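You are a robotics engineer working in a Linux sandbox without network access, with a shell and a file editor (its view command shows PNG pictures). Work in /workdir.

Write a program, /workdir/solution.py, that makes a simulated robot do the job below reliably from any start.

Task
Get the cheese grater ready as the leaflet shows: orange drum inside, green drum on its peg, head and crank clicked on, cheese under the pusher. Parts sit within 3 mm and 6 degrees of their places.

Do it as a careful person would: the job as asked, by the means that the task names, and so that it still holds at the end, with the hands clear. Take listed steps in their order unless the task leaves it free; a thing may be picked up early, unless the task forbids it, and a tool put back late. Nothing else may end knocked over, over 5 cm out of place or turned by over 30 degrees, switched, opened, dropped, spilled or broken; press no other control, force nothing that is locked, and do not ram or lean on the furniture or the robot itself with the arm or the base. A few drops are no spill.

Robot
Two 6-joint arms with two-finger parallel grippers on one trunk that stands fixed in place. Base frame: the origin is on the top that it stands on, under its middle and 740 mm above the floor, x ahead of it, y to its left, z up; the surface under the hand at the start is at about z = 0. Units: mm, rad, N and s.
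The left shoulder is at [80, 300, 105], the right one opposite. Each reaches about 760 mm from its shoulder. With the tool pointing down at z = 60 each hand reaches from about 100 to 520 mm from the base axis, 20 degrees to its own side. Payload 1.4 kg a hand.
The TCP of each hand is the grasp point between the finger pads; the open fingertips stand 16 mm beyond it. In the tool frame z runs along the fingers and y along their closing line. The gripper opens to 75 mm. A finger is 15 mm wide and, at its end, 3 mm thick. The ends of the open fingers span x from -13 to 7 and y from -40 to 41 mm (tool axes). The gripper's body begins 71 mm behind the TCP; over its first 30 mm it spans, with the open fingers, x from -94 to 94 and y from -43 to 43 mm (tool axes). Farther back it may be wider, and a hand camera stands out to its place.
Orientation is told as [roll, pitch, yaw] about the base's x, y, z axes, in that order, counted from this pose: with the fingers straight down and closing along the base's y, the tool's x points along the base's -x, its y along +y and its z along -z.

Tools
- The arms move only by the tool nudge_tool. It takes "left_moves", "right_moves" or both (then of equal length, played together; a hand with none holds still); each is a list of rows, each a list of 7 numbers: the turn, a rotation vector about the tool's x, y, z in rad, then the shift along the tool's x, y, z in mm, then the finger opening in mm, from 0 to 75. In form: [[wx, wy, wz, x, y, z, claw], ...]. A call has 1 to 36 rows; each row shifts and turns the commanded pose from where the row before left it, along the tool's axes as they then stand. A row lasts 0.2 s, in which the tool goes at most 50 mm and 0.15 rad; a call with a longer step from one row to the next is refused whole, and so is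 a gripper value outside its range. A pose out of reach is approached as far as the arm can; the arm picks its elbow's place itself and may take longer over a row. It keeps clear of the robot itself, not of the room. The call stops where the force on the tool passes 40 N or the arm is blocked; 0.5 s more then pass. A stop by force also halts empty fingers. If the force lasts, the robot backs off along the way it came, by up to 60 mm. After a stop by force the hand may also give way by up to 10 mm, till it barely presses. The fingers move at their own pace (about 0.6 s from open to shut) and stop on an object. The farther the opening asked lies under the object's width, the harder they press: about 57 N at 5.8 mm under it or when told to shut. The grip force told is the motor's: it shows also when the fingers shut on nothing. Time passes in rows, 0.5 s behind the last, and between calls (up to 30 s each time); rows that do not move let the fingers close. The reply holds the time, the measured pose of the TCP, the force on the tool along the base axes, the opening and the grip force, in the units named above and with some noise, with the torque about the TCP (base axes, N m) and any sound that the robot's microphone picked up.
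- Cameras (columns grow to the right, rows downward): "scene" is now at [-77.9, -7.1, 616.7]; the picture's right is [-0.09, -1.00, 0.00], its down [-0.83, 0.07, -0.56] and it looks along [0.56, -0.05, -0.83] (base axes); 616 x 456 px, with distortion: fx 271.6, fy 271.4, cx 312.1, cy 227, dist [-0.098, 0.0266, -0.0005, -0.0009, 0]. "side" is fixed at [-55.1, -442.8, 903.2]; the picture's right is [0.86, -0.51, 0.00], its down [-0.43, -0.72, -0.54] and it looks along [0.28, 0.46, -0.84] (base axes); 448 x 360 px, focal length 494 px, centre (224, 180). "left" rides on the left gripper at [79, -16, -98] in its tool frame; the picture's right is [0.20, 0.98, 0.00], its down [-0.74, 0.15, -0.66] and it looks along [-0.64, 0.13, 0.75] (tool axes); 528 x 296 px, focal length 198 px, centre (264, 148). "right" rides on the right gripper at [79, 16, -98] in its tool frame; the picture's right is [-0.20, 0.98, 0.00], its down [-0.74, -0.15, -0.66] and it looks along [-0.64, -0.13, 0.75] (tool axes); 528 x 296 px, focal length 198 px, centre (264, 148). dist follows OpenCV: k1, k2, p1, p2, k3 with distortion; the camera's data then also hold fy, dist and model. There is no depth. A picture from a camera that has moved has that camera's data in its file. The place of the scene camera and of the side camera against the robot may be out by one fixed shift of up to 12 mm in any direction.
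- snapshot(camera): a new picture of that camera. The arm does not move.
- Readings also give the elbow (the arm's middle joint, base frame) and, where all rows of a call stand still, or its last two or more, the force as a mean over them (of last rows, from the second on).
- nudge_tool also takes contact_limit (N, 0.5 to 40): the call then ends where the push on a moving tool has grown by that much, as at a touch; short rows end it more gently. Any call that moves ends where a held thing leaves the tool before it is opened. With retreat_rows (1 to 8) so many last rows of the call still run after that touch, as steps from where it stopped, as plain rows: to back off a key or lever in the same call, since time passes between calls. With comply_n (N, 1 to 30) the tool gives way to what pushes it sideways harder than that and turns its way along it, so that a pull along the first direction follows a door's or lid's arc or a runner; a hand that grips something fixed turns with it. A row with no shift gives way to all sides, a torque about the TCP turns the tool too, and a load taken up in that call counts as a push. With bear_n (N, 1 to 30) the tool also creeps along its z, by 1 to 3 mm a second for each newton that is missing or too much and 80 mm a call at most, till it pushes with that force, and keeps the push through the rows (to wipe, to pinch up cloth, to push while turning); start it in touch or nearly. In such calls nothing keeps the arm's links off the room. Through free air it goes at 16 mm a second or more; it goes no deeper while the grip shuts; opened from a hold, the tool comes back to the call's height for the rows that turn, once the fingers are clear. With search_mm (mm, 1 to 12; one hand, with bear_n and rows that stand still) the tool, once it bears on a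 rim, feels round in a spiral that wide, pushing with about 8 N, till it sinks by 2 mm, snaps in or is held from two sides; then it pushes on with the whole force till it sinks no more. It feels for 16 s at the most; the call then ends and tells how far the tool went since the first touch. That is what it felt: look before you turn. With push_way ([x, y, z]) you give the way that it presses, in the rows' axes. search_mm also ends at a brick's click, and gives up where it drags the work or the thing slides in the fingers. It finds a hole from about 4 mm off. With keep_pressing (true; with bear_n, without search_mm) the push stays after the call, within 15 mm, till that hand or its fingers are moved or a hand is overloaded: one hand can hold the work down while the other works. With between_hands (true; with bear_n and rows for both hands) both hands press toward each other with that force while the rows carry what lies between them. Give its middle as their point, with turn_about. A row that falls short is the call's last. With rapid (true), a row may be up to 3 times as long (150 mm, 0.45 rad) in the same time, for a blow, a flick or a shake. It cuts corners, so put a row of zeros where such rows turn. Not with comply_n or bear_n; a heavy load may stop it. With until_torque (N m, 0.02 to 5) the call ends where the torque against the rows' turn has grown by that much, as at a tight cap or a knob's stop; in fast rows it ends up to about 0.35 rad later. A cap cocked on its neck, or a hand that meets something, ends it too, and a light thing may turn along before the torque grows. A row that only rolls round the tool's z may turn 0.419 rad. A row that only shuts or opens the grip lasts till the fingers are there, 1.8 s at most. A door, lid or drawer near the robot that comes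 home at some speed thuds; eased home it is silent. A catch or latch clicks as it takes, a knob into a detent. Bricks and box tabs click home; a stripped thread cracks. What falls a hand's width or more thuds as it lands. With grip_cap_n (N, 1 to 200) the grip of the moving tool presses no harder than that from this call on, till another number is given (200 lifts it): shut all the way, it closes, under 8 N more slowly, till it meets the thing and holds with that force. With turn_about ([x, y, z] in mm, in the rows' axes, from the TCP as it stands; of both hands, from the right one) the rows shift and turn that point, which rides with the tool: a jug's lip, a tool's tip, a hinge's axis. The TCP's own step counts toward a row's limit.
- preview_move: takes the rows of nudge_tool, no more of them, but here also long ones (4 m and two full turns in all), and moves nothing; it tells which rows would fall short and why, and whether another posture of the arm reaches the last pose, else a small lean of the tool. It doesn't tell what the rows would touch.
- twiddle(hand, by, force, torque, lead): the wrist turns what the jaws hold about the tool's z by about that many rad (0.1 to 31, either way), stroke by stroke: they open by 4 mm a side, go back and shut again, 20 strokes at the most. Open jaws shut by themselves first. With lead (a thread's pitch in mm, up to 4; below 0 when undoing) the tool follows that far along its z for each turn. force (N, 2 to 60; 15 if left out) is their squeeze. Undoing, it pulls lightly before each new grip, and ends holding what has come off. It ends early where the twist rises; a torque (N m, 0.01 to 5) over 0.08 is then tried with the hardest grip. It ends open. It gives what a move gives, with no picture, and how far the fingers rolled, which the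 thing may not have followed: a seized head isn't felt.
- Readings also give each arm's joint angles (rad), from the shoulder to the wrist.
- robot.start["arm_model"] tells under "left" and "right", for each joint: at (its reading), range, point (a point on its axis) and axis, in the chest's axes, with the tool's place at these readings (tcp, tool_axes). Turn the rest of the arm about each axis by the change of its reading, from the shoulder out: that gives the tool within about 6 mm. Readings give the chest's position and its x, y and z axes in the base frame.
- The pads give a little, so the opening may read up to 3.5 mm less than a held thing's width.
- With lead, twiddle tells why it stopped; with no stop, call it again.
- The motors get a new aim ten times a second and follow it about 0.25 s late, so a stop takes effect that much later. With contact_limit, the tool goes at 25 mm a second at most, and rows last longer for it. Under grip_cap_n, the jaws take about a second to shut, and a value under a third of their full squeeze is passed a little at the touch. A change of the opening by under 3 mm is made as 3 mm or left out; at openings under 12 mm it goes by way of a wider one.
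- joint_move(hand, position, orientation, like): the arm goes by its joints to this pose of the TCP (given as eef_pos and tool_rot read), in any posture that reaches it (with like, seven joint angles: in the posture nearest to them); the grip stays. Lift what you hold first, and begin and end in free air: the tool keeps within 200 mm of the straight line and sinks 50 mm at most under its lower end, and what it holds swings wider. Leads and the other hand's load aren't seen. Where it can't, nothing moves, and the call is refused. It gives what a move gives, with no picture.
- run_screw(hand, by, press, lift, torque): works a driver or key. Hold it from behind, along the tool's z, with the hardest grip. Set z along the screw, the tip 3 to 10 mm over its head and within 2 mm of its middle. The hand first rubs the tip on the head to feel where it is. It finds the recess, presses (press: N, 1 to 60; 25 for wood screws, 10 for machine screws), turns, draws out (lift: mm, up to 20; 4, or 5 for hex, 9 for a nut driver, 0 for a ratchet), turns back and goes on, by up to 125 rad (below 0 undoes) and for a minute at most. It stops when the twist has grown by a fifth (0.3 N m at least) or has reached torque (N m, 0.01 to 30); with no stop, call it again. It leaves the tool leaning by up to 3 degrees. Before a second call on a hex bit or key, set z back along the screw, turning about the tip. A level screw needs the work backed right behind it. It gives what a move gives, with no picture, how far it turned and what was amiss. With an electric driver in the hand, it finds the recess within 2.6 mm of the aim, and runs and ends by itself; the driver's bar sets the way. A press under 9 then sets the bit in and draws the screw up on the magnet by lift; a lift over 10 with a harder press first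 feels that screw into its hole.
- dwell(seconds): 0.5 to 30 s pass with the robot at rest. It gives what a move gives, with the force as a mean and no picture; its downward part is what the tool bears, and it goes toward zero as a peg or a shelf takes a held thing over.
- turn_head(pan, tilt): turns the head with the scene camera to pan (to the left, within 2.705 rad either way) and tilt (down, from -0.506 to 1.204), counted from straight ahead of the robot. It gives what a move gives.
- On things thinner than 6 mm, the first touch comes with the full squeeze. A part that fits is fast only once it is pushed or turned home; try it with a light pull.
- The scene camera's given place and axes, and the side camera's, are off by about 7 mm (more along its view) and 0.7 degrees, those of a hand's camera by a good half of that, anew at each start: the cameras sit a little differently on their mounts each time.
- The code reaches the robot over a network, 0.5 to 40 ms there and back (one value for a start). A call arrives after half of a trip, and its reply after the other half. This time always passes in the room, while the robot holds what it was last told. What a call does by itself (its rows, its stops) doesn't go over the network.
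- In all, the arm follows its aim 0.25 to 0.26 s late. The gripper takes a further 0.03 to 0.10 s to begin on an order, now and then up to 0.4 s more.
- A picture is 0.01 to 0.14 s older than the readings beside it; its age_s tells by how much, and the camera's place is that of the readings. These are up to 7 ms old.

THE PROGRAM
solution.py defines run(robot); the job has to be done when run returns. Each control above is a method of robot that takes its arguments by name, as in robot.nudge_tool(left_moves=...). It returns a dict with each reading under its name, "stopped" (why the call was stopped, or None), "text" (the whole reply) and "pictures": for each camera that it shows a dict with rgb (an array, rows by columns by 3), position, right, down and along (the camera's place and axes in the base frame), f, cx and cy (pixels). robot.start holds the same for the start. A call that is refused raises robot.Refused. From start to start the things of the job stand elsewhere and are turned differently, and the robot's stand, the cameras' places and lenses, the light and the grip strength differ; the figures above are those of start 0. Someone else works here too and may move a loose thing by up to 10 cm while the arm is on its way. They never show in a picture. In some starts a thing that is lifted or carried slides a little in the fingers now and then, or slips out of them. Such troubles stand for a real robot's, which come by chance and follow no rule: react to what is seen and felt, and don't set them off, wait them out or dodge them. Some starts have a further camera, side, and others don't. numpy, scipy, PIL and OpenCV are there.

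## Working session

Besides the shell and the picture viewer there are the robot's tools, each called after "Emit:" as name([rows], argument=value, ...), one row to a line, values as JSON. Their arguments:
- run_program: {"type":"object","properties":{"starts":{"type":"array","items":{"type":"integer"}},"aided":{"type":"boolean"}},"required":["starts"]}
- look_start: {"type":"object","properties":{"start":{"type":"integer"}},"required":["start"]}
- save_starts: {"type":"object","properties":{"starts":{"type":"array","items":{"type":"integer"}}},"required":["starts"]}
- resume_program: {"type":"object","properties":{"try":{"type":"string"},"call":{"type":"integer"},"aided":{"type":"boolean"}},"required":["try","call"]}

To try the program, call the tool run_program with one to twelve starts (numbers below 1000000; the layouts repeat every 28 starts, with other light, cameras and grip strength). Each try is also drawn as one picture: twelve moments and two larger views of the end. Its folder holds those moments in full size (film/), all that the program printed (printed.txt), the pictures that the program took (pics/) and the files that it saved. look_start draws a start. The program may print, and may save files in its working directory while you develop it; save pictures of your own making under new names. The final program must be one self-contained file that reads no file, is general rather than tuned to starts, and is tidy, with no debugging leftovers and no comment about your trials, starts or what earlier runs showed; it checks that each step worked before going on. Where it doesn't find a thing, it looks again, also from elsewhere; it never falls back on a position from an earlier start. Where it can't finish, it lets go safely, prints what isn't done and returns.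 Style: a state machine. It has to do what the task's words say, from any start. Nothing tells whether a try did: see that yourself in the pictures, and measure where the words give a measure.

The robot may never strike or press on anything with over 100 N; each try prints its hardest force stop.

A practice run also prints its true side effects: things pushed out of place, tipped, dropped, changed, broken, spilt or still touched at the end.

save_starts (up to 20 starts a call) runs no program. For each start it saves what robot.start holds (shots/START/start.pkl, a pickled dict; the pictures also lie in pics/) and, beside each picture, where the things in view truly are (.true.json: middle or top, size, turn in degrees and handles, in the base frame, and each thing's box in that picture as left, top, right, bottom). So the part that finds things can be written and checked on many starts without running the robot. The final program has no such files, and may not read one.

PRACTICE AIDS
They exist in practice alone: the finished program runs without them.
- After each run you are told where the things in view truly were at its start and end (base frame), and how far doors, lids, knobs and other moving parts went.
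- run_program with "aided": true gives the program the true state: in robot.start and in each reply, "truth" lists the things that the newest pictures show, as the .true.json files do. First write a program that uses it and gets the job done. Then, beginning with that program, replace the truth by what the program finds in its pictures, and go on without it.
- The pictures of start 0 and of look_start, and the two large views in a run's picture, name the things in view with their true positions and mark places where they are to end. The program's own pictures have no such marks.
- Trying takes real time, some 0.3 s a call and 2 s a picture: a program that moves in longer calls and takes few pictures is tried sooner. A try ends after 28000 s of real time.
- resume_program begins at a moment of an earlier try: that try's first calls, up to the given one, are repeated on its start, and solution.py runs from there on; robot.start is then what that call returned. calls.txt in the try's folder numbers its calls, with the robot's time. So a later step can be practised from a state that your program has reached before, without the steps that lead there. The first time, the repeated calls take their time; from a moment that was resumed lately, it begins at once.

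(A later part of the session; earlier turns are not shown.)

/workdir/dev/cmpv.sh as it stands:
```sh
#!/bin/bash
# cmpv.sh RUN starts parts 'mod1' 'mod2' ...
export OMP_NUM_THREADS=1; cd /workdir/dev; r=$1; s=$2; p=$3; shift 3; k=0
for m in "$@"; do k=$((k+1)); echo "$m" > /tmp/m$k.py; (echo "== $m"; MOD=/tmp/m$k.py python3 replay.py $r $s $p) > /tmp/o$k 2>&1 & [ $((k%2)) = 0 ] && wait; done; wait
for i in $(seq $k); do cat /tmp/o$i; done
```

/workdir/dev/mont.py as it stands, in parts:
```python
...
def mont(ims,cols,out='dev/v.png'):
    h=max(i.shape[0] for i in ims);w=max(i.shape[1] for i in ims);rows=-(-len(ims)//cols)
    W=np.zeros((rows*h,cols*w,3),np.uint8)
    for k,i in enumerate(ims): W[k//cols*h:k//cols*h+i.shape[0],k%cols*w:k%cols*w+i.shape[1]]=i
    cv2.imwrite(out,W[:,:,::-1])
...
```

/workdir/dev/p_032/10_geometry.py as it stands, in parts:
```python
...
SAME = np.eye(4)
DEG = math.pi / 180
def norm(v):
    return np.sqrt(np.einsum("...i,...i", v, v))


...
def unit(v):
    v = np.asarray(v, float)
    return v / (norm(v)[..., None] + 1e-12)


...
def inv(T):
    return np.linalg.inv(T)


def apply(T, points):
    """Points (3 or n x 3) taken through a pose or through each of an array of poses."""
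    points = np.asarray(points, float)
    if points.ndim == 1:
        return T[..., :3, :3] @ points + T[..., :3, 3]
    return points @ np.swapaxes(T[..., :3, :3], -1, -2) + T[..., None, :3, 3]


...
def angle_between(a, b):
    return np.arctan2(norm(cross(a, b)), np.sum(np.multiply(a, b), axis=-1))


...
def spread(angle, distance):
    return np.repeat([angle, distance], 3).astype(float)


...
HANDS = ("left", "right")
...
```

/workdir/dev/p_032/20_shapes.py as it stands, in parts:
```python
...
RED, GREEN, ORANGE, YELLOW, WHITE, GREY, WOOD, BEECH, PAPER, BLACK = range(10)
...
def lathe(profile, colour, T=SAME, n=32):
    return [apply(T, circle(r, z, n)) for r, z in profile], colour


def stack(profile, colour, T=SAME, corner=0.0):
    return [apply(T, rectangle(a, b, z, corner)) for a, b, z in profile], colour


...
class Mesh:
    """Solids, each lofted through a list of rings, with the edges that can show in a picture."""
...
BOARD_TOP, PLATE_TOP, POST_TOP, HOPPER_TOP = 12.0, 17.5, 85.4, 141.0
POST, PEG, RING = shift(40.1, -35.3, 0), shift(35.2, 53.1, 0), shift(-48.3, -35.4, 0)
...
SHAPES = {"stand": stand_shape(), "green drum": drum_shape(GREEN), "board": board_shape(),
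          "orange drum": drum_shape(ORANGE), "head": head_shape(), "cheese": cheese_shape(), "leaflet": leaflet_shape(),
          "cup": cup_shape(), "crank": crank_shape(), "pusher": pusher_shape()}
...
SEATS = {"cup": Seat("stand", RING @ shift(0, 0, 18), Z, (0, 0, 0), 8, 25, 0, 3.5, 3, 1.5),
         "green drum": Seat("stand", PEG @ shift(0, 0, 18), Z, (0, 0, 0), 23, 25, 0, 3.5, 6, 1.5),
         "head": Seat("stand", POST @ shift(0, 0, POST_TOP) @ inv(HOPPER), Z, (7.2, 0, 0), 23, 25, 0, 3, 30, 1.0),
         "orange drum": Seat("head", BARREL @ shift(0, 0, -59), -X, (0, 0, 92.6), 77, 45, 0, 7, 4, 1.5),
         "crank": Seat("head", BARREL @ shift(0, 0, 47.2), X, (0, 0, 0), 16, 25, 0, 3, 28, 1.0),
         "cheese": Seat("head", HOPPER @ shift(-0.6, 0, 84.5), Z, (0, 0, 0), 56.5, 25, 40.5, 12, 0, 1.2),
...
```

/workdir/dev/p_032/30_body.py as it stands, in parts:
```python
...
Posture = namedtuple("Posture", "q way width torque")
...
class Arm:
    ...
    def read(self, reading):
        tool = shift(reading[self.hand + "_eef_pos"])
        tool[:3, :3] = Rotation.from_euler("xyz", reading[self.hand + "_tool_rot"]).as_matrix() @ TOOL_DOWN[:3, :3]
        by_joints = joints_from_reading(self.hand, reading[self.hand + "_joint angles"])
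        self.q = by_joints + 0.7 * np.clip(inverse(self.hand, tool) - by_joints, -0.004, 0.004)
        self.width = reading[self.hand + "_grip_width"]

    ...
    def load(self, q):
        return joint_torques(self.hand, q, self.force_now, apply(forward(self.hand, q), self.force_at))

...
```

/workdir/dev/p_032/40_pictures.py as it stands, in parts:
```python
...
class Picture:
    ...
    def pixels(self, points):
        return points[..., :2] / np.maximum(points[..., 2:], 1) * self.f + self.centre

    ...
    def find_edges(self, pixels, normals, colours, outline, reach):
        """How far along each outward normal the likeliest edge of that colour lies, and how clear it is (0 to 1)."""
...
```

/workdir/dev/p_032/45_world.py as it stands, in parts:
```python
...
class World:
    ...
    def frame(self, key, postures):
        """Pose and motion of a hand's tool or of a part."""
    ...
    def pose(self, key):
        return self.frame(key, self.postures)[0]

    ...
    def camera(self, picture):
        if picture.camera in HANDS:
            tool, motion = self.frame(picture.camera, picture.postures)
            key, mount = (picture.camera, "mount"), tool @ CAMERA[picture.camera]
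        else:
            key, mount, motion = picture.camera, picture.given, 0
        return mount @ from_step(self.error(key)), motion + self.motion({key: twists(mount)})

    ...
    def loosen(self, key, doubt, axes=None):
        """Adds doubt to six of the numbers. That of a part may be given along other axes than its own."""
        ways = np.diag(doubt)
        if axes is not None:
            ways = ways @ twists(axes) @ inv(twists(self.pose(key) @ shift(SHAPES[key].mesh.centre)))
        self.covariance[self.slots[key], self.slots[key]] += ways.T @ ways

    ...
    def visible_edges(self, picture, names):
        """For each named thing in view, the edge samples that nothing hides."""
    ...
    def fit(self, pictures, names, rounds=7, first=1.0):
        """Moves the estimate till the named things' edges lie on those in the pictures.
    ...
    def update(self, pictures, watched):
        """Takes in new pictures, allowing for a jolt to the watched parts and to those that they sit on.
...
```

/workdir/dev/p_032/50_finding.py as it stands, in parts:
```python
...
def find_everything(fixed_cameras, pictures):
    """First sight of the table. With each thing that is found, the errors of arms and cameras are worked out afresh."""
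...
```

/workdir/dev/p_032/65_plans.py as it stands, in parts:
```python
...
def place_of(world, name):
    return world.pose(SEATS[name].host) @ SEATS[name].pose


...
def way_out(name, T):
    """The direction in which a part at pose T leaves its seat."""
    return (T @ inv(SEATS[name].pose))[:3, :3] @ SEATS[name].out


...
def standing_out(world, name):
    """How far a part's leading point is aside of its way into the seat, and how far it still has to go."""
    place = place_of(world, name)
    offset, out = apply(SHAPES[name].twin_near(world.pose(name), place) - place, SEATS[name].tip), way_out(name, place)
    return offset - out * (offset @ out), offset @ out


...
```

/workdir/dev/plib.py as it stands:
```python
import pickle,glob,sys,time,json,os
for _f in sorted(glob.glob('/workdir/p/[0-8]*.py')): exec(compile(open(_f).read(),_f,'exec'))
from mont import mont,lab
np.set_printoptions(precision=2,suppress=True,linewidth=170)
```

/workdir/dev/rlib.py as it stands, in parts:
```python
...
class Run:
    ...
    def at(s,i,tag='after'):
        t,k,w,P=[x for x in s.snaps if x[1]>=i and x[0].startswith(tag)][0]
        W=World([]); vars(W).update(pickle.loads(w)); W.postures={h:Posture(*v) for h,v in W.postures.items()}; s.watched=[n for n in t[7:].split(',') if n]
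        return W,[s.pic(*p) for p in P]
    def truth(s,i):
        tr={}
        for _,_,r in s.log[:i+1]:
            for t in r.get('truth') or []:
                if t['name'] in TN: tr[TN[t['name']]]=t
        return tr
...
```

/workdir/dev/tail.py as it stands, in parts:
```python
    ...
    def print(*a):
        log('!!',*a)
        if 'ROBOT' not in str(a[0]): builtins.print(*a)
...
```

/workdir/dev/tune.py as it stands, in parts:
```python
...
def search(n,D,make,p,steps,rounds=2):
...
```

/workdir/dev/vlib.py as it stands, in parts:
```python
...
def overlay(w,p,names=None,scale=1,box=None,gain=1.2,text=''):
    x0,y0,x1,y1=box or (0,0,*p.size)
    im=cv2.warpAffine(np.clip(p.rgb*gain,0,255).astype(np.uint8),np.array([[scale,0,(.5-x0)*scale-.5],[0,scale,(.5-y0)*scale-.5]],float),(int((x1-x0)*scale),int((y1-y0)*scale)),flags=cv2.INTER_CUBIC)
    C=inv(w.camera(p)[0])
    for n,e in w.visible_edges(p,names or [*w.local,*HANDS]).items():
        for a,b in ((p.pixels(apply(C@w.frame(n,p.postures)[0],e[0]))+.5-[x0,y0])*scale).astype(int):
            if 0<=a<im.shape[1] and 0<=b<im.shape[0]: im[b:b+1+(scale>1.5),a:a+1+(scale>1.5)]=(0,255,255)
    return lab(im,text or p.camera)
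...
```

View /workdir/dev/v.png

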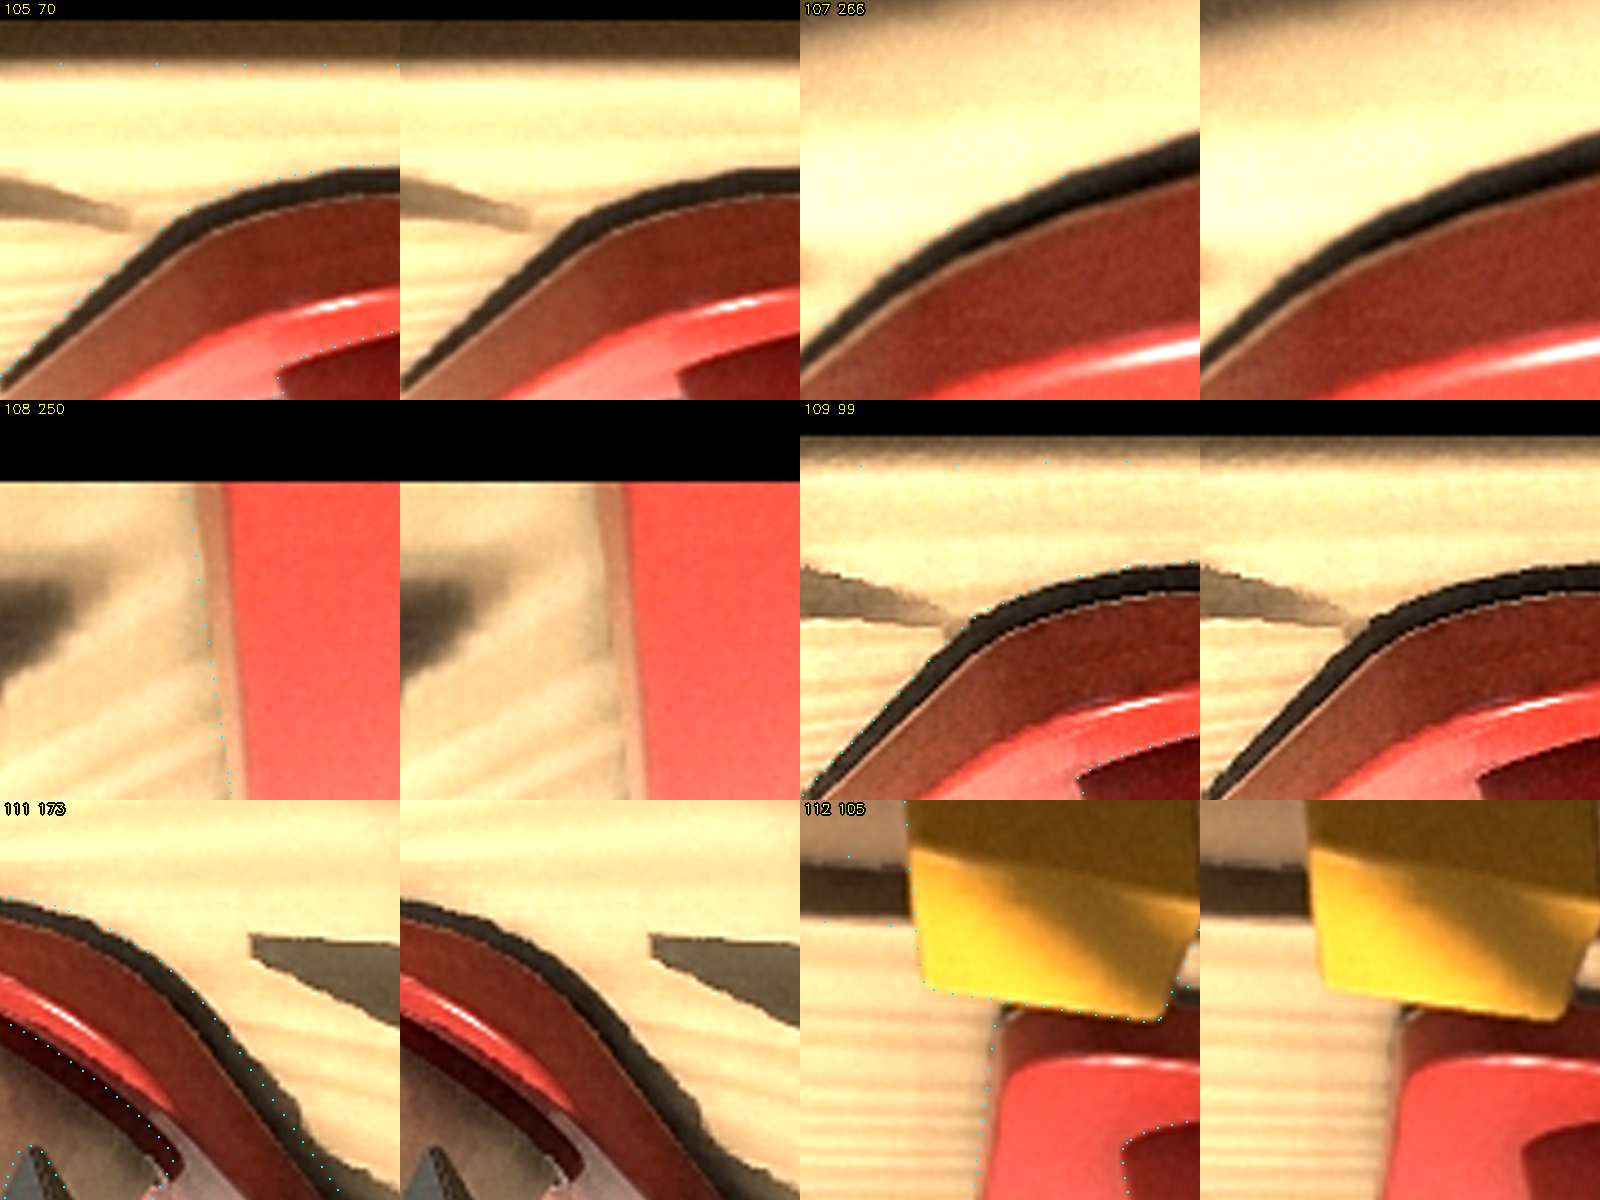

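```bash
cd /workdir/dev; ls *.py | tr '\n' ' '; cat vlib.py | head -60; grep -l "Mesh(" *.py
```

```text
ard.py armfit.py ba.py cmd_drift.py dr.py e.py e1.py e2.py e3.py e4.py e5.py e6.py e7.py e8.py ed.py fake.py fake2.py feeds.py find2.py fric.py fw.py grip.py guard.py j1.py j2.py lagdata.py layouts.py lib.py lint.py mont.py mount.py movers.py ov0.py plib.py plot.py rank.py reach.py rec.py replay.py rlib.py shapes.py sol_023.py st.py stands.py survey_opt.py sweep.py t.py t1.py t10.py t11.py t2.py t3.py t4.py t5.py t6.py t7.py t8.py t9.py t_find.py tail.py tail_guard.py tail_survey.py top.py tune.py vlib.py w73.py wall.py why.py from plib import *
TN={'grater stand':'stand','catch cup':'cup','coarse drum':'orange drum','fine drum':'green drum','cheddar cube':'cheese','food pusher':'pusher','grater head':'head','grater crank':'crank','short beech board':'board','cheese grater leaflet':'leaflet'}
S17=[0,1,2,4,7,8,9,12,14,16,20,24,19]
def survey(s):
    pics,tr,st=pickle.load(open(f'/workdir/runs/{"016" if s==19 else "017"}_start{s}/log.pkl','rb'))
    G={c:balancing_gains(d['rgb']) for c,d in pickle.load(open(f'/workdir/shots/{s}/start.pkl','rb'))['pictures'].items()}
    return [Picture(c,{**d,'rgb':cv2.imdecode(d['rgb'],1)},G[c],{h:Posture(*p,own_weight_torques(h,p[0])) for h,p in po.items()}) for c,d,po in pics],{TN[k]:v for k,v in tr.items() if k in TN}
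def tpose(n,t):
    R=turn('z',t['yaw']*DEG)
    if n=='leaflet': return shift(*t['centre'][:2],0)@R
    return shift(t['centre'])@R@shift(-SHAPES[n].mesh.centre)
def overlay(w,p,names=None,scale=1,box=None,gain=1.2,text=''):
    x0,y0,x1,y1=box or (0,0,*p.size)
    im=cv2.warpAffine(np.clip(p.rgb*gain,0,255).astype(np.uint8),np.array([[scale,0,(.5-x0)*scale-.5],[0,scale,(.5-y0)*scale-.5]],float),(int((x1-x0)*scale),int((y1-y0)*scale)),flags=cv2.INTER_CUBIC)
    C=inv(w.camera(p)[0])
    for n,e in w.visible_edges(p,names or [*w.local,*HANDS]).items():
        for a,b in ((p.pixels(apply(C@w.frame(n,p.postures)[0],e[0]))+.5-[x0,y0])*scale).astype(int):
            if 0<=a<im.shape[1] and 0<=b<im.shape[0]: im[b:b+1+(scale>1.5),a:a+1+(scale>1.5)]=(0,255,255)
    return lab(im,text or p.camera)
def cmp(w,n,t):
    T=w.pose(n); c=apply(T,SHAPES[n].mesh.centre); per={'board':180,'pusher':180,'cheese':90}.get(n,360)
    dy=0 if SHAPES[n].round else (heading(T)/DEG-t['yaw']+per/2)%per-per/2
    tilt=angle_between(T[:3,2],Z)/DEG if n!='cheese' else math.acos(min(1,abs(T[2,:3]).max()))/DEG
    return np.r_[c-t['centre'],dy,tilt-t['tilt']]
def crops(w,P,point,radius,n=4,size=300,names=None,text=''):
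    L=[]
    for p in P:
        w.mark_robot(p); c=apply(inv(w.camera(p)[0]),np.array(point)+np.r_[[[0,0,0]],circle(radius*.5,0,6)]); u=p.pixels(c)
        if p.shows(u,c[:,2]).mean()>.8: L.append((c[0,2],len(L),u[0],p))
    out=[]
    for d,_,u,p in sorted(L)[:n]:
        r=radius*p.f/d; out.append(overlay(w,p,names,size/2/r,(*(u-r),*(u+r)),text=text))
    return out
def parked(w): w.follow({h:Posture(PARKED*MIRROR[h],np.zeros(6),75.,own_weight_torques(h,PARKED*MIRROR[h])) for h in HANDS}); return w
def gtxt(g): return f'w{g.width:.0f} at{apply(g.pose,(0,0,6)).round().astype(int).tolist()} z{g.pose[:3,2].round(2).tolist()}'
e3.py
grip.py
shapes.py
sol_023.py
```

```bash
cd /workdir/dev; cat plib.py | head -20; cat > j3.py <<'E'
from rlib import *
import re
ims=[]
for s in (105,107,108,109):
    R=Run(32,s); L=open(R.dir+'/trace.txt').read()
    m=re.search(r'TAKE \[(\d+)\] t=\d+ cpu=\d+ cup (left|right) seated=True.*?line up\n  \[(\d+)\]',L,re.S)
    w,P=R.at(int(m[3]))
    for p in P:
        T=inv(w.camera(p)[0])@w.frame('stand',p.postures)[0]; c=apply(T@RING,(0,0,20)); u=p.pixels(c); r=60*p.f/c[2]
        if p.camera!=m[2]: ims.append(overlay(w,p,None,380/r,(*(u-r),*(u+r)),gain=1.4,text=f'{s}'))
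mont(ims,2,'/workdir/dev/v.png')
E
OMP_NUM_THREADS=1 python3 j3.py
```

```text
import pickle,glob,sys,time,json,os
for _f in sorted(glob.glob('/workdir/p/[0-8]*.py')): exec(compile(open(_f).read(),_f,'exec'))
from mont import mont,lab
np.set_printoptions(precision=2,suppress=True,linewidth=170)
```

View /workdir/dev/v.png

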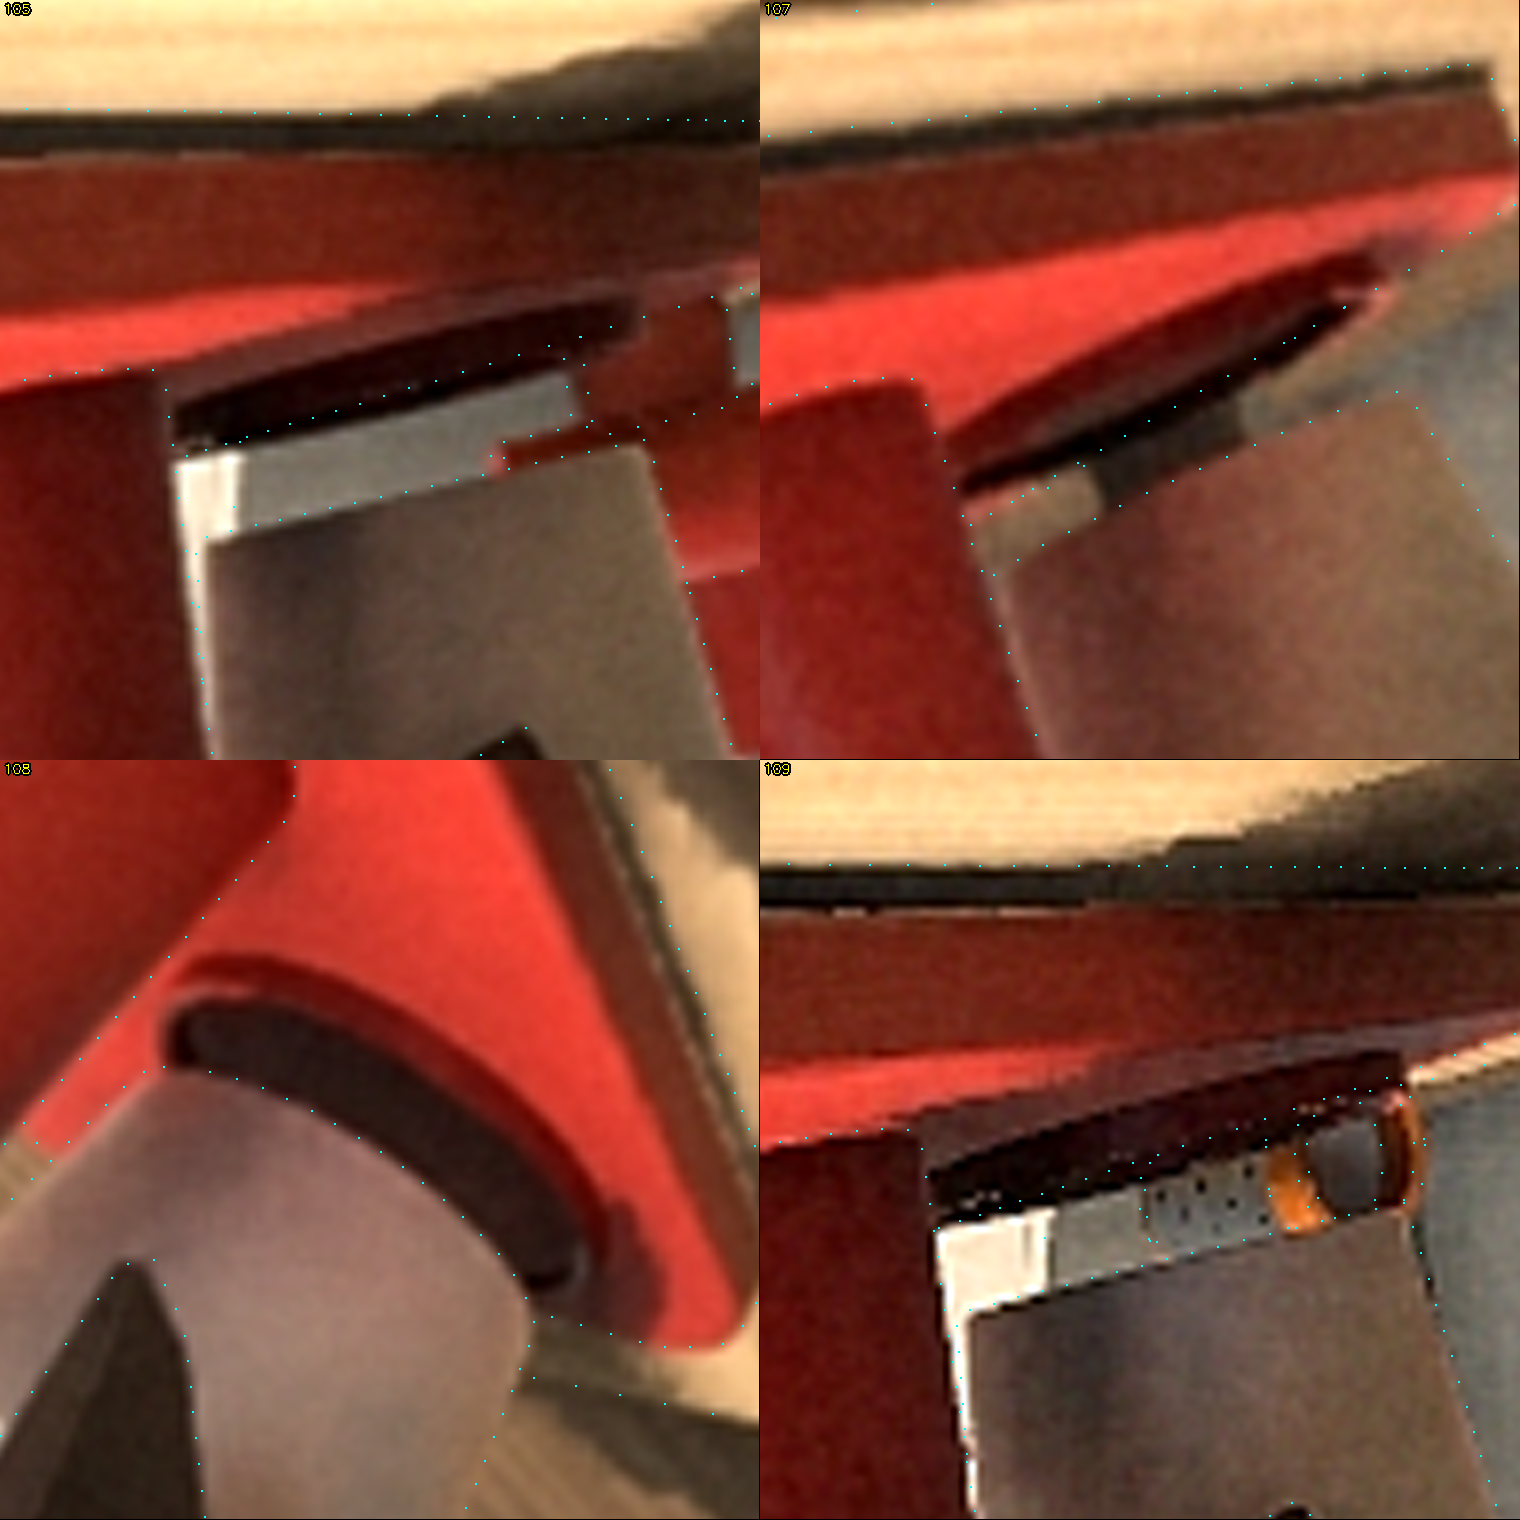

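```bash
cd /workdir/dev; cat > j4.py <<'E'
from rlib import *
np.set_printoptions(precision=2,suppress=True,linewidth=200)
if not os.path.exists('/tmp/standset.pkl'):
    D=[]
    for run,s in [(32,s) for s in (105,107,108,109,111,113,114,116)]+[(31,s) for s in (93,94,95,96)]:
        R=Run(run,s)
        for x in [x for x in R.snaps if x[0]=='after' and len(x[3])==2][::5]:
            w,P=R.at(x[1])
            if sum(len(w.visible_edges(p,['stand']).get('stand',[[]])[0]) for p in P)>150:
                for p in P: p.rgb=np.float16(p.rgb); p.robot_depth=None; p.marked_from=SAME
                D.append((w,P))
    pickle.dump(D,open('/tmp/standset.pkl','wb'))
D=pickle.load(open('/tmp/standset.pkl','rb')); print(len(D))
def ev(L=200,W=180,z0=4.5,top=17.5,ch=2,cor=25,ro=41,ri=38,rh=22.5,ring=True,pr0=29.6,pr1=24.1,verbose=True):
    lofts=[stack([(L, W, z0), (L, W, top - ch), (L-2*ch, W-2*ch, top)], RED, corner=cor),
                lathe([(pr0, top + 0.05), (pr1, POST_TOP)], RED, POST),
                stack([(29.5, 17.6, POST_TOP + 0.05), (29.5, 17.6, 108)], WHITE, POST),
                lathe([(22.5, top + 0.05), (22.5, 32.5), (18.5, 40.5)], WHITE, PEG)]
    if ring: lofts.append(lathe([(ro,top+.05),(ro,rh),(ri,rh),(ri,top+.05),(ro,top+.05)],RED,RING))
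    m=Mesh(*lofts); m.centre=SHAPES['stand'].mesh.centre; SHAPES['stand'].mesh=m
    rows=[]; sh=[]; cup=[]
    for w,P in D:
        w=deepcopy(w); P=[copy(p) for p in P]
        for p in P: p.rgb=np.float32(p.rgb)
        w.loosen('stand',spread(.2*DEG,.6)); names=['stand','cup']; sc=w.fit(P,names,5,first=.6)[1]; sh.append(sc['stand']); cup.append(sc['cup'])
        for p in P:
            v=w.visible_edges(p,['stand']).get('stand')
            if v is None: continue
            pts,ways,col,out=v; T=inv(w.camera(p)[0])@w.frame('stand',p.postures)[0]; seen=apply(T,pts); px=p.pixels(seen)
            n=unit(p.pixels(apply(T,pts+.1*ways))-px)[:,::-1]*(-1,1); off,cl=p.find_edges(px,n,col,out,4)
            d=seen[:,2:]; sl=np.c_[n,-(n*seen[:,:2]/d).sum(1)]*p.f/d@T[:3,:3]
            rows.append(np.c_[pts,sl,off,cl])
    A=np.vstack(rows); x,y,z=A[:,:3].T; rr=lambda T:norm(A[:,:2]-T[:2,3]); plate=(abs(x)>L/2-cor)|(abs(y)>W/2-ch-1); plate&=rr(RING)>ro+1
    corner=(abs(x)>L/2-cor+5)&(abs(y)>W/2-cor+5); endx=abs(y)<W/2-cor; endy=abs(x)<L/2-cor
    G={'bot x':(plate&(z<z0+.1)&endx,0),'bot y':(plate&(z<z0+.1)&endy,1),'bot corner':(plate&(z<z0+.1)&corner,SAME),'top x':(plate&(z>top-ch-.1)&endx,0),'top y':(plate&(z>top-ch-.1)&endy,1),'top corner':(plate&(z>top-ch-.1)&corner,SAME),
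       'ring ob':((abs(rr(RING)-ro)<.5)&(z<top+.2),RING),'ring ot':((abs(rr(RING)-ro)<.5)&(z>rh-.1),RING),'ring it':((abs(rr(RING)-ri)<.5)&(z>rh-.1),RING),'ring ib':((abs(rr(RING)-ri)<.5)&(z<top+.2),RING),
       'post foot':((rr(POST)<31)&(z<top+.2),POST),'post low':((rr(POST)<31)&(z>top+1)&(z<50),POST),'post high':((rr(POST)<31)&(z>50)&(z<84),POST),'post top':((rr(POST)<31)&(rr(POST)>22)&(z>85),POST),'key':((rr(POST)<20),POST),'peg foot':((rr(PEG)<23)&(z<top+.2),PEG),'peg':((rr(PEG)<23)&(z>top+.2),PEG)}
    sh=np.array(sh); cup=np.array(cup); print('stand share %.3f count %.0f; cup %.3f'%(sh[:,0]@sh[:,1]/sh[:,0].sum(),sh[:,0].mean(),cup[:,0]@cup[:,1]/cup[:,0].sum()))
    for k,(g,c) in G.items() if verbose else ():
        B=A[g]
        if len(B)<10: continue
        rad=np.eye(2)[c]*np.sign(B[:,c:c+1]) if isinstance(c,int) else unit(B[:,:2]-c[:2,3])
        J=np.c_[(B[:,3:5]*rad).sum(1),B[:,5]]; s=np.zeros(2)
        for _ in range(10):
            r=B[:,6]-J@s; wt=B[:,7]/(.5+r*r); s=np.linalg.solve(J.T@(J*wt[:,None])+np.eye(2)*wt.sum()*.003,J.T@(wt*B[:,6]))
        print(f'  {k:11s} n {len(B):5d} found {np.mean(np.minimum(2*B[:,7],1)*(abs(B[:,6])<1.3)):.2f} dr,dz',s)
for a in sys.argv[1:]: print('==',a); eval(f'ev({a})')
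E
time OMP_NUM_THREADS=1 python3 j4.py 'z0=0,ring=False' ''
```

```text
62
== z0=0,ring=False
stand share 0.819 count 263; cup 0.783
  bot x       n   777 found 0.61 dr,dz [-0.6   0.54]
  bot y       n  1708 found 0.70 dr,dz [-0.04  0.25]
  bot corner  n   336 found 0.73 dr,dz [-0.24  0.16]
  top x       n  1289 found 0.94 dr,dz [0.04 0.01]
  top y       n  1310 found 0.93 dr,dz [-0.06 -0.03]
  top corner  n   732 found 0.96 dr,dz [-0.07  0.33]
  post foot   n  1130 found 0.87 dr,dz [0.31 0.43]
  post low    n   936 found 0.89 dr,dz [-0.21 -0.02]
  post high   n  1204 found 0.91 dr,dz [-0.29 -0.02]
  post top    n  1820 found 0.91 dr,dz [ 0.06 -0.13]
  key         n  3023 found 0.66 dr,dz [-0.03 -0.15]
  peg foot    n   477 found 0.70 dr,dz [0.1  0.21]
  peg         n   742 found 0.81 dr,dz [-0.07 -0.47]
== 
stand share 0.769 count 373; cup 0.811
  bot x       n   815 found 0.74 dr,dz [-0.37 -0.62]
  bot y       n  1755 found 0.65 dr,dz [-0.83 -0.57]
  bot corner  n   359 found 0.79 dr,dz [-0.78 -0.67]
  top x       n  1168 found 0.98 dr,dz [ 0.14 -0.11]
  top y       n  1340 found 0.94 dr,dz [-0.   -0.08]
  top corner  n   712 found 0.96 dr,dz [0.03 0.21]
  ring ob     n  1742 found 0.69 dr,dz [-0.56  0.3 ]
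  ring ot     n  2481 found 0.47 dr,dz [-0.55 -0.01]
  ring it     n  2128 found 0.71 dr,dz [-0.42  0.31]
  ring ib     n   340 found 0.67 dr,dz [-0.86  0.41]
  post foot   n  1119 found 0.90 dr,dz [0.38 0.43]
  post low    n   952 found 0.90 dr,dz [-0.2  -0.02]
  post high   n  1194 found 0.91 dr,dz [-0.29 -0.02]
  post top    n  1829 found 0.90 dr,dz [ 0.04 -0.15]
  key         n  3046 found 0.66 dr,dz [-0.06 -0.19]
  peg foot    n   476 found 0.68 dr,dz [0.19 0.33]
  peg         n   748 found 0.82 dr,dz [-0.06 -0.46]
real	0m13.001s
user	0m12.045s
sys	0m0.830s
```

```bash
cd /workdir/dev; sed -i 's/\[::5\]/[::2]/' j4.py; rm /tmp/standset.pkl; time OMP_NUM_THREADS=1 python3 j4.py 'z0=0,ring=False,verbose=0' 'z0=4,ring=False,verbose=0' 'z0=4,top=18,ch=2.5,ring=False'  'z0=4,top=18,ch=2.5,ro=40.2,ri=37.2,rh=22.8' 'z0=3.5,top=18,ch=2,L=199,W=179,ring=False'
```

```text
151
== z0=0,ring=False,verbose=0
stand share 0.819 count 271; cup 0.782
== z0=4,ring=False,verbose=0
stand share 0.836 count 271; cup 0.781
== z0=4,top=18,ch=2.5,ring=False
stand share 0.837 count 271; cup 0.783
  bot x       n  1931 found 0.78 dr,dz [-0.16  0.04]
  bot y       n  4354 found 0.70 dr,dz [0.17 0.22]
  bot corner  n   892 found 0.75 dr,dz [-0.52 -0.04]
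  top x       n  3211 found 0.96 dr,dz [ 0.2  -0.13]
  top y       n  3402 found 0.93 dr,dz [-0.04 -0.05]
  top corner  n  1844 found 0.96 dr,dz [0.02 0.28]
  post foot   n  2895 found 0.90 dr,dz [0.46 0.26]
  post low    n  2361 found 0.89 dr,dz [-0.25 -0.02]
  post high   n  3039 found 0.91 dr,dz [-0.32 -0.03]
  post top    n  4534 found 0.92 dr,dz [ 0.03 -0.03]
  key         n  7530 found 0.67 dr,dz [-0.05 -0.11]
  peg foot    n  1143 found 0.71 dr,dz [ 0.11 -0.03]
  peg         n  2035 found 0.85 dr,dz [-0.06 -0.31]
== z0=4,top=18,ch=2.5,ro=40.2,ri=37.2,rh=22.8
stand share 0.802 count 375; cup 0.818
  bot x       n  1927 found 0.79 dr,dz [-0.17 -0.05]
  bot y       n  4355 found 0.70 dr,dz [0.09 0.08]
  bot corner  n   893 found 0.76 dr,dz [-0.61 -0.18]
  top x       n  3020 found 0.99 dr,dz [ 0.2  -0.18]
  top y       n  3401 found 0.93 dr,dz [-0.03 -0.1 ]
  top corner  n  1841 found 0.96 dr,dz [0.05 0.22]
  ring ob     n  4161 found 0.71 dr,dz [-0.2  -0.06]
  ring ot     n  5786 found 0.52 dr,dz [-0.21  0.45]
  ring it     n  4854 found 0.80 dr,dz [-0.01  0.08]
  ring ib     n   700 found 0.69 dr,dz [-0.26  0.17]
  post foot   n  2886 found 0.89 dr,dz [0.44 0.19]
  post low    n  2362 found 0.89 dr,dz [-0.25 -0.02]
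  post high   n  3034 found 0.91 dr,dz [-0.33 -0.03]
  post top    n  4540 found 0.92 dr,dz [ 0.03 -0.08]
  key         n  7537 found 0.66 dr,dz [-0.05 -0.17]
  peg foot    n  1146 found 0.72 dr,dz [ 0.11 -0.06]
  peg         n  2028 found 0.85 dr,dz [-0.06 -0.35]
== z0=3.5,top=18,ch=2,L=199,W=179,ring=False
stand share 0.828 count 271; cup 0.783
  bot x       n  1915 found 0.77 dr,dz [0.05 0.29]
  bot y       n  4313 found 0.68 dr,dz [0.39 0.46]
  bot corner  n   881 found 0.79 dr,dz [-0.18  0.26]
  top x       n  3131 found 0.94 dr,dz [ 0.53 -0.38]
  top y       n  3372 found 0.94 dr,dz [ 0.26 -0.26]
  top corner  n  1820 found 0.94 dr,dz [ 0.54 -0.05]
  post foot   n  2909 found 0.90 dr,dz [0.43 0.19]
  post low    n  2353 found 0.89 dr,dz [-0.26 -0.02]
  post high   n  3055 found 0.90 dr,dz [-0.33 -0.03]
  post top    n  4517 found 0.91 dr,dz [ 0.01 -0.05]
  key         n  7546 found 0.66 dr,dz [-0.06 -0.1 ]
  peg foot    n  1134 found 0.71 dr,dz [ 0.1  -0.07]
  peg         n  2032 found 0.85 dr,dz [-0.06 -0.31]
real	0m52.864s
user	0m51.174s
sys	0m0.988s
```

```bash
cd /workdir/dev; sed -i 's/def ev(L=200/def ev(rc=0,L=200/; s/(ro,rh),(ri,rh)/*([(ro,rh-rc),(ro-rc,rh)] if rc else [(ro,rh)]),(ri,rh)/' j4.py; OMP_NUM_THREADS=1 python3 j4.py 'z0=4,top=18,ch=2.4,ro=40,ri=37.2,rh=23,verbose=0'  'rc=1,z0=4,top=18,ch=2.4,ro=40,ri=37.2,rh=23,verbose=0' 'rc=1,z0=4,top=18,ch=2.4,ro=40,ri=37.2,rh=23,cor=26,pr0=29.6,pr1=23.9' &
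cat > /tmp/A.py <<'E'
def _st(ring):
    L=[stack([(100, 80, 0), (100, 80, 3.95)], BLACK),stack([(200, 180, 4), (200, 180, 15.6), (195.2, 175.2, 18)], RED, corner=25.5),
                lathe([(29.6, 18.05), (24, POST_TOP)], RED, POST),
                stack([(29.5, 17.6, POST_TOP + 0.05), (29.5, 17.6, 108)], WHITE, POST),
                lathe([(22.5, 18.05), (22.5, 32.3), (18.5, 40.2)], WHITE, PEG)]
    if ring: L.append(lathe([(40,18.05),(40,22),(39,23),(37.2,23),(37.2,18.05),(40,18.05)],RED,RING))
    SHAPES['stand'].mesh=Mesh(*L)
E
wait; time Q=1 bash cmpv.sh 32 all cup,gre,hea 'pass' "exec(open('/tmp/A.py').read()); _st(0)" "exec(open('/tmp/A.py').read()); _st(1)"
```

```text
151
== z0=4,top=18,ch=2.4,ro=40,ri=37.2,rh=23,verbose=0
stand share 0.809 count 375; cup 0.820
== rc=1,z0=4,top=18,ch=2.4,ro=40,ri=37.2,rh=23,verbose=0
stand share 0.826 count 346; cup 0.819
== rc=1,z0=4,top=18,ch=2.4,ro=40,ri=37.2,rh=23,cor=26,pr0=29.6,pr1=23.9
stand share 0.826 count 345; cup 0.820
  bot x       n  1895 found 0.80 dr,dz [-0.16 -0.02]
  bot y       n  4300 found 0.70 dr,dz [0.05 0.13]
  bot corner  n   947 found 0.77 dr,dz [-0.51 -0.18]
  top x       n  2961 found 0.99 dr,dz [ 0.21 -0.23]
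  top y       n  3359 found 0.93 dr,dz [-0.04 -0.12]
  top corner  n  1932 found 0.94 dr,dz [0.3  0.24]
  ring ob     n  4154 found 0.71 dr,dz [-0.09  0.  ]
  ring it     n  4837 found 0.81 dr,dz [-0.05 -0.01]
  ring ib     n   706 found 0.69 dr,dz [-0.2   0.22]
  post foot   n  2891 found 0.90 dr,dz [0.43 0.23]
  post low    n  2366 found 0.90 dr,dz [-0.22 -0.02]
  post high   n  3050 found 0.92 dr,dz [-0.19 -0.02]
  post top    n  4457 found 0.90 dr,dz [ 0.17 -0.02]
  key         n  7548 found 0.66 dr,dz [-0.07 -0.13]
  peg foot    n  1146 found 0.71 dr,dz [ 0.12 -0.05]
  peg         n  2033 found 0.85 dr,dz [-0.05 -0.32]
== pass
cup          mouth,inside,after,tilt,hosttilt,aside,ang: mean [0.8 0.9 0.8 0.3 0.2 1.  0.4] max [1.9 1.9 1.7 0.4 0.5 2.  0.7]
green drum   mouth,inside,after,tilt,hosttilt,aside,ang: mean [0.7 1.1 0.8 0.6 0.3 0.9 0.6] max [1.2 1.6 1.2 0.9 0.4 1.2 1. ]
head         mouth,inside,after,tilt,hosttilt,aside,ang: mean [0.8 1.4 0.7 0.3 0.3 0.4 0.6] max [1.4 2.2 1.2 0.5 0.4 1.1 1.7]
== exec(open('/tmp/A.py').read()); _st(0)
cup          mouth,inside,after,tilt,hosttilt,aside,ang: mean [1.  1.1 0.7 0.3 0.2 1.2 0.3] max [1.8 1.7 1.7 0.5 0.3 2.1 0.5]
green drum   mouth,inside,after,tilt,hosttilt,aside,ang: mean [0.7 1.  0.7 0.6 0.3 0.9 0.6] max [1.1 1.5 1.1 0.8 0.4 1.2 0.7]
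head         mouth,inside,after,tilt,hosttilt,aside,ang: mean [0.9 1.4 0.7 0.3 0.3 0.4 0.6] max [2.2 3.2 1.3 0.5 0.4 1.  1.3]
== exec(open('/tmp/A.py').read()); _st(1)
cup          mouth,inside,after,tilt,hosttilt,aside,ang: mean [1.  1.1 0.7 0.2 0.2 1.2 0.3] max [1.9 1.8 1.6 0.5 0.3 2.4 0.5]
green drum   mouth,inside,after,tilt,hosttilt,aside,ang: mean [0.7 1.  0.7 0.6 0.3 0.9 0.6] max [1.2 1.4 1.1 0.8 0.4 1.2 0.8]
head         mouth,inside,after,tilt,hosttilt,aside,ang: mean [1.  1.6 0.7 0.3 0.3 0.4 0.6] max [2.3 3.4 1.2 0.5 0.5 1.  1.6]
real	5m54.705s
user	8m40.421s
sys	0m3.304s
```

```bash
cd /workdir/dev; cat > whole.py <<'E'
"""whole.py RUN starts: refilter from the first overview up to the first trouble; errors at the mouth per part"""
from rlib import *
import re
if os.environ.get('MOD'): exec(open(os.environ['MOD']).read(),vars(sys.modules['plib']))
run=sys.argv[1]; res={}; np.set_printoptions(precision=1); last=sys.argv[3] if len(sys.argv)>3 else 'pusher'
for s in sys.argv[2].split(',') if sys.argv[2]!='all' else [d.split('start')[1] for d in sorted(glob.glob(f'/workdir/runs/{int(run):03d}_*'))]:
    R=Run(run,s); ev=pickle.load(open(R.dir+'/events.pkl','rb')); L=open(R.dir+'/trace.txt').read()
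    ms=list(re.finditer(r'TAKE \[(\d+)\] t=\d+ cpu=\d+ ([a-z ]+?) (left|right) seated=True.*?\n(CHOOSE|RECOVER) \[(\d+)\]',L,re.S))
    stop=min([int(x) for x in re.findall(r'SURVEY \[(\d+)',L)[1:]]+[int(m[5]) for m in ms if m[2]==last]+[1e9])
    w0,P=R.at(0); w=sys.modules['plib'].find_everything([c for c in R.G if c not in HANDS],P); got={}; tilts=[]
    for k,x in enumerate(R.snaps):
        if x[1]>stop: break
        for j,name,args in ev:
            if j==k: getattr(w,name)(*(({h:Posture(*v) for h,v in args[0].items()},) if name=='follow' else args))
        if not x[0].startswith('before'): continue
        wb,P=R.at(x[1],'before')
        for n in ('cheese','pusher'):
            if w.parent.get(n)=='head' and np.allclose(wb.local[n],SEATS[n].pose): w.local[n]=SEATS[n].pose
        w.update(P,R.watched); t=R.truth(x[1]); C=lambda n:apply(w.pose(n),SHAPES[n].mesh.centre)
        if len(R.watched)==2:
            n,h=R.watched; aside,o=standing_out(w,n); e=C(n)-C(h)-(np.array(t[n]['centre'])-t[h]['centre']); u=way_out(n,place_of(w,n)); e-=u*(e@u)
            if norm(aside)<14 and o<SEATS[n].depth+16: got.setdefault(n,[]).append(norm(e)); tilts.append(abs(angle_between(w.pose('stand')[:3,2],Z)/DEG-t['stand']['tilt']))
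    for n,e in got.items(): res.setdefault(n,[]).append((np.mean(e),max(e)))
    if got and not os.environ.get('Q'): print(s,' '.join(f'{n[:3]} {np.mean(e):.1f}/{max(e):.1f}' for n,e in got.items()),f'tilt {max(tilts):.1f}',flush=True)
print('ALL',' '.join(f'{n[:3]}({len(e)}) {np.mean(e,0)[0]:.2f}/{np.mean(e,0)[1]:.2f}/{np.max(e):.1f}' for n,e in res.items()))
E
sed 's/replay.py/whole.py/' cmpv.sh > cmpw.sh; time bash cmpw.sh 32 all head 'pass' "exec(open('/tmp/A.py').read()); _st(1)"
```

```text
== pass
105 cup 0.4/0.9 gre 0.8/0.9 hea 0.5/0.9 tilt 0.4
106 cup 0.2/0.5 gre 1.0/1.3 hea 0.9/1.4 tilt 0.3
107 cup 1.7/2.0 gre 1.3/1.6 hea 0.6/1.0 tilt 0.4
108 cup 0.8/1.0 gre 1.0/1.4 hea 0.7/1.1 tilt 0.2
110 cup 0.5/0.8 gre 0.4/0.7 tilt 0.4
111 cup 0.9/1.3 gre 1.0/1.3 hea 0.8/1.6 tilt 0.3
112 cup 1.0/1.5 gre 0.7/0.8 hea 9.7/11.3 tilt 1.3
113 cup 0.6/1.0 gre 0.9/1.3 hea 0.8/1.5 tilt 0.4
114 cup 0.7/1.0 gre 0.8/1.6 hea 1.5/2.0 tilt 0.4
116 cup 0.9/1.0 gre 1.1/1.5 hea 1.1/1.5 tilt 0.2
ALL cup(10) 0.78/1.10/2.0 gre(10) 0.89/1.23/1.6 hea(9) 1.84/2.49/11.3
== exec(open('/tmp/A.py').read()); _st(1)
105 cup 0.6/0.8 gre 0.8/0.9 hea 0.4/0.8 tilt 0.4
106 cup 0.9/1.2 gre 1.1/1.4 hea 0.9/1.3 tilt 0.4
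107 cup 1.7/1.9 gre 1.0/1.3 hea 0.6/1.1 tilt 0.5
108 cup 0.6/1.0 gre 0.7/1.1 hea 0.6/0.9 tilt 0.3
110 cup 1.1/1.7 gre 0.4/0.6 tilt 0.4
111 cup 1.1/1.3 gre 1.1/1.4 hea 0.8/1.7 tilt 0.3
112 cup 1.0/1.4 gre 0.7/0.7 hea 3.9/4.7 tilt 0.9
113 cup 1.3/1.8 gre 1.0/1.4 hea 1.9/2.8 tilt 0.5
114 cup 1.1/1.5 gre 0.5/0.9 hea 1.1/1.6 tilt 0.4
116 cup 0.6/0.7 gre 1.0/1.4 hea 1.1/1.6 tilt 0.3
ALL cup(10) 1.00/1.33/1.9 gre(10) 0.83/1.10/1.4 hea(9) 1.26/1.85/4.7
real	9m38.:00s
user	18m44.394s
sys	0m2.731s
```

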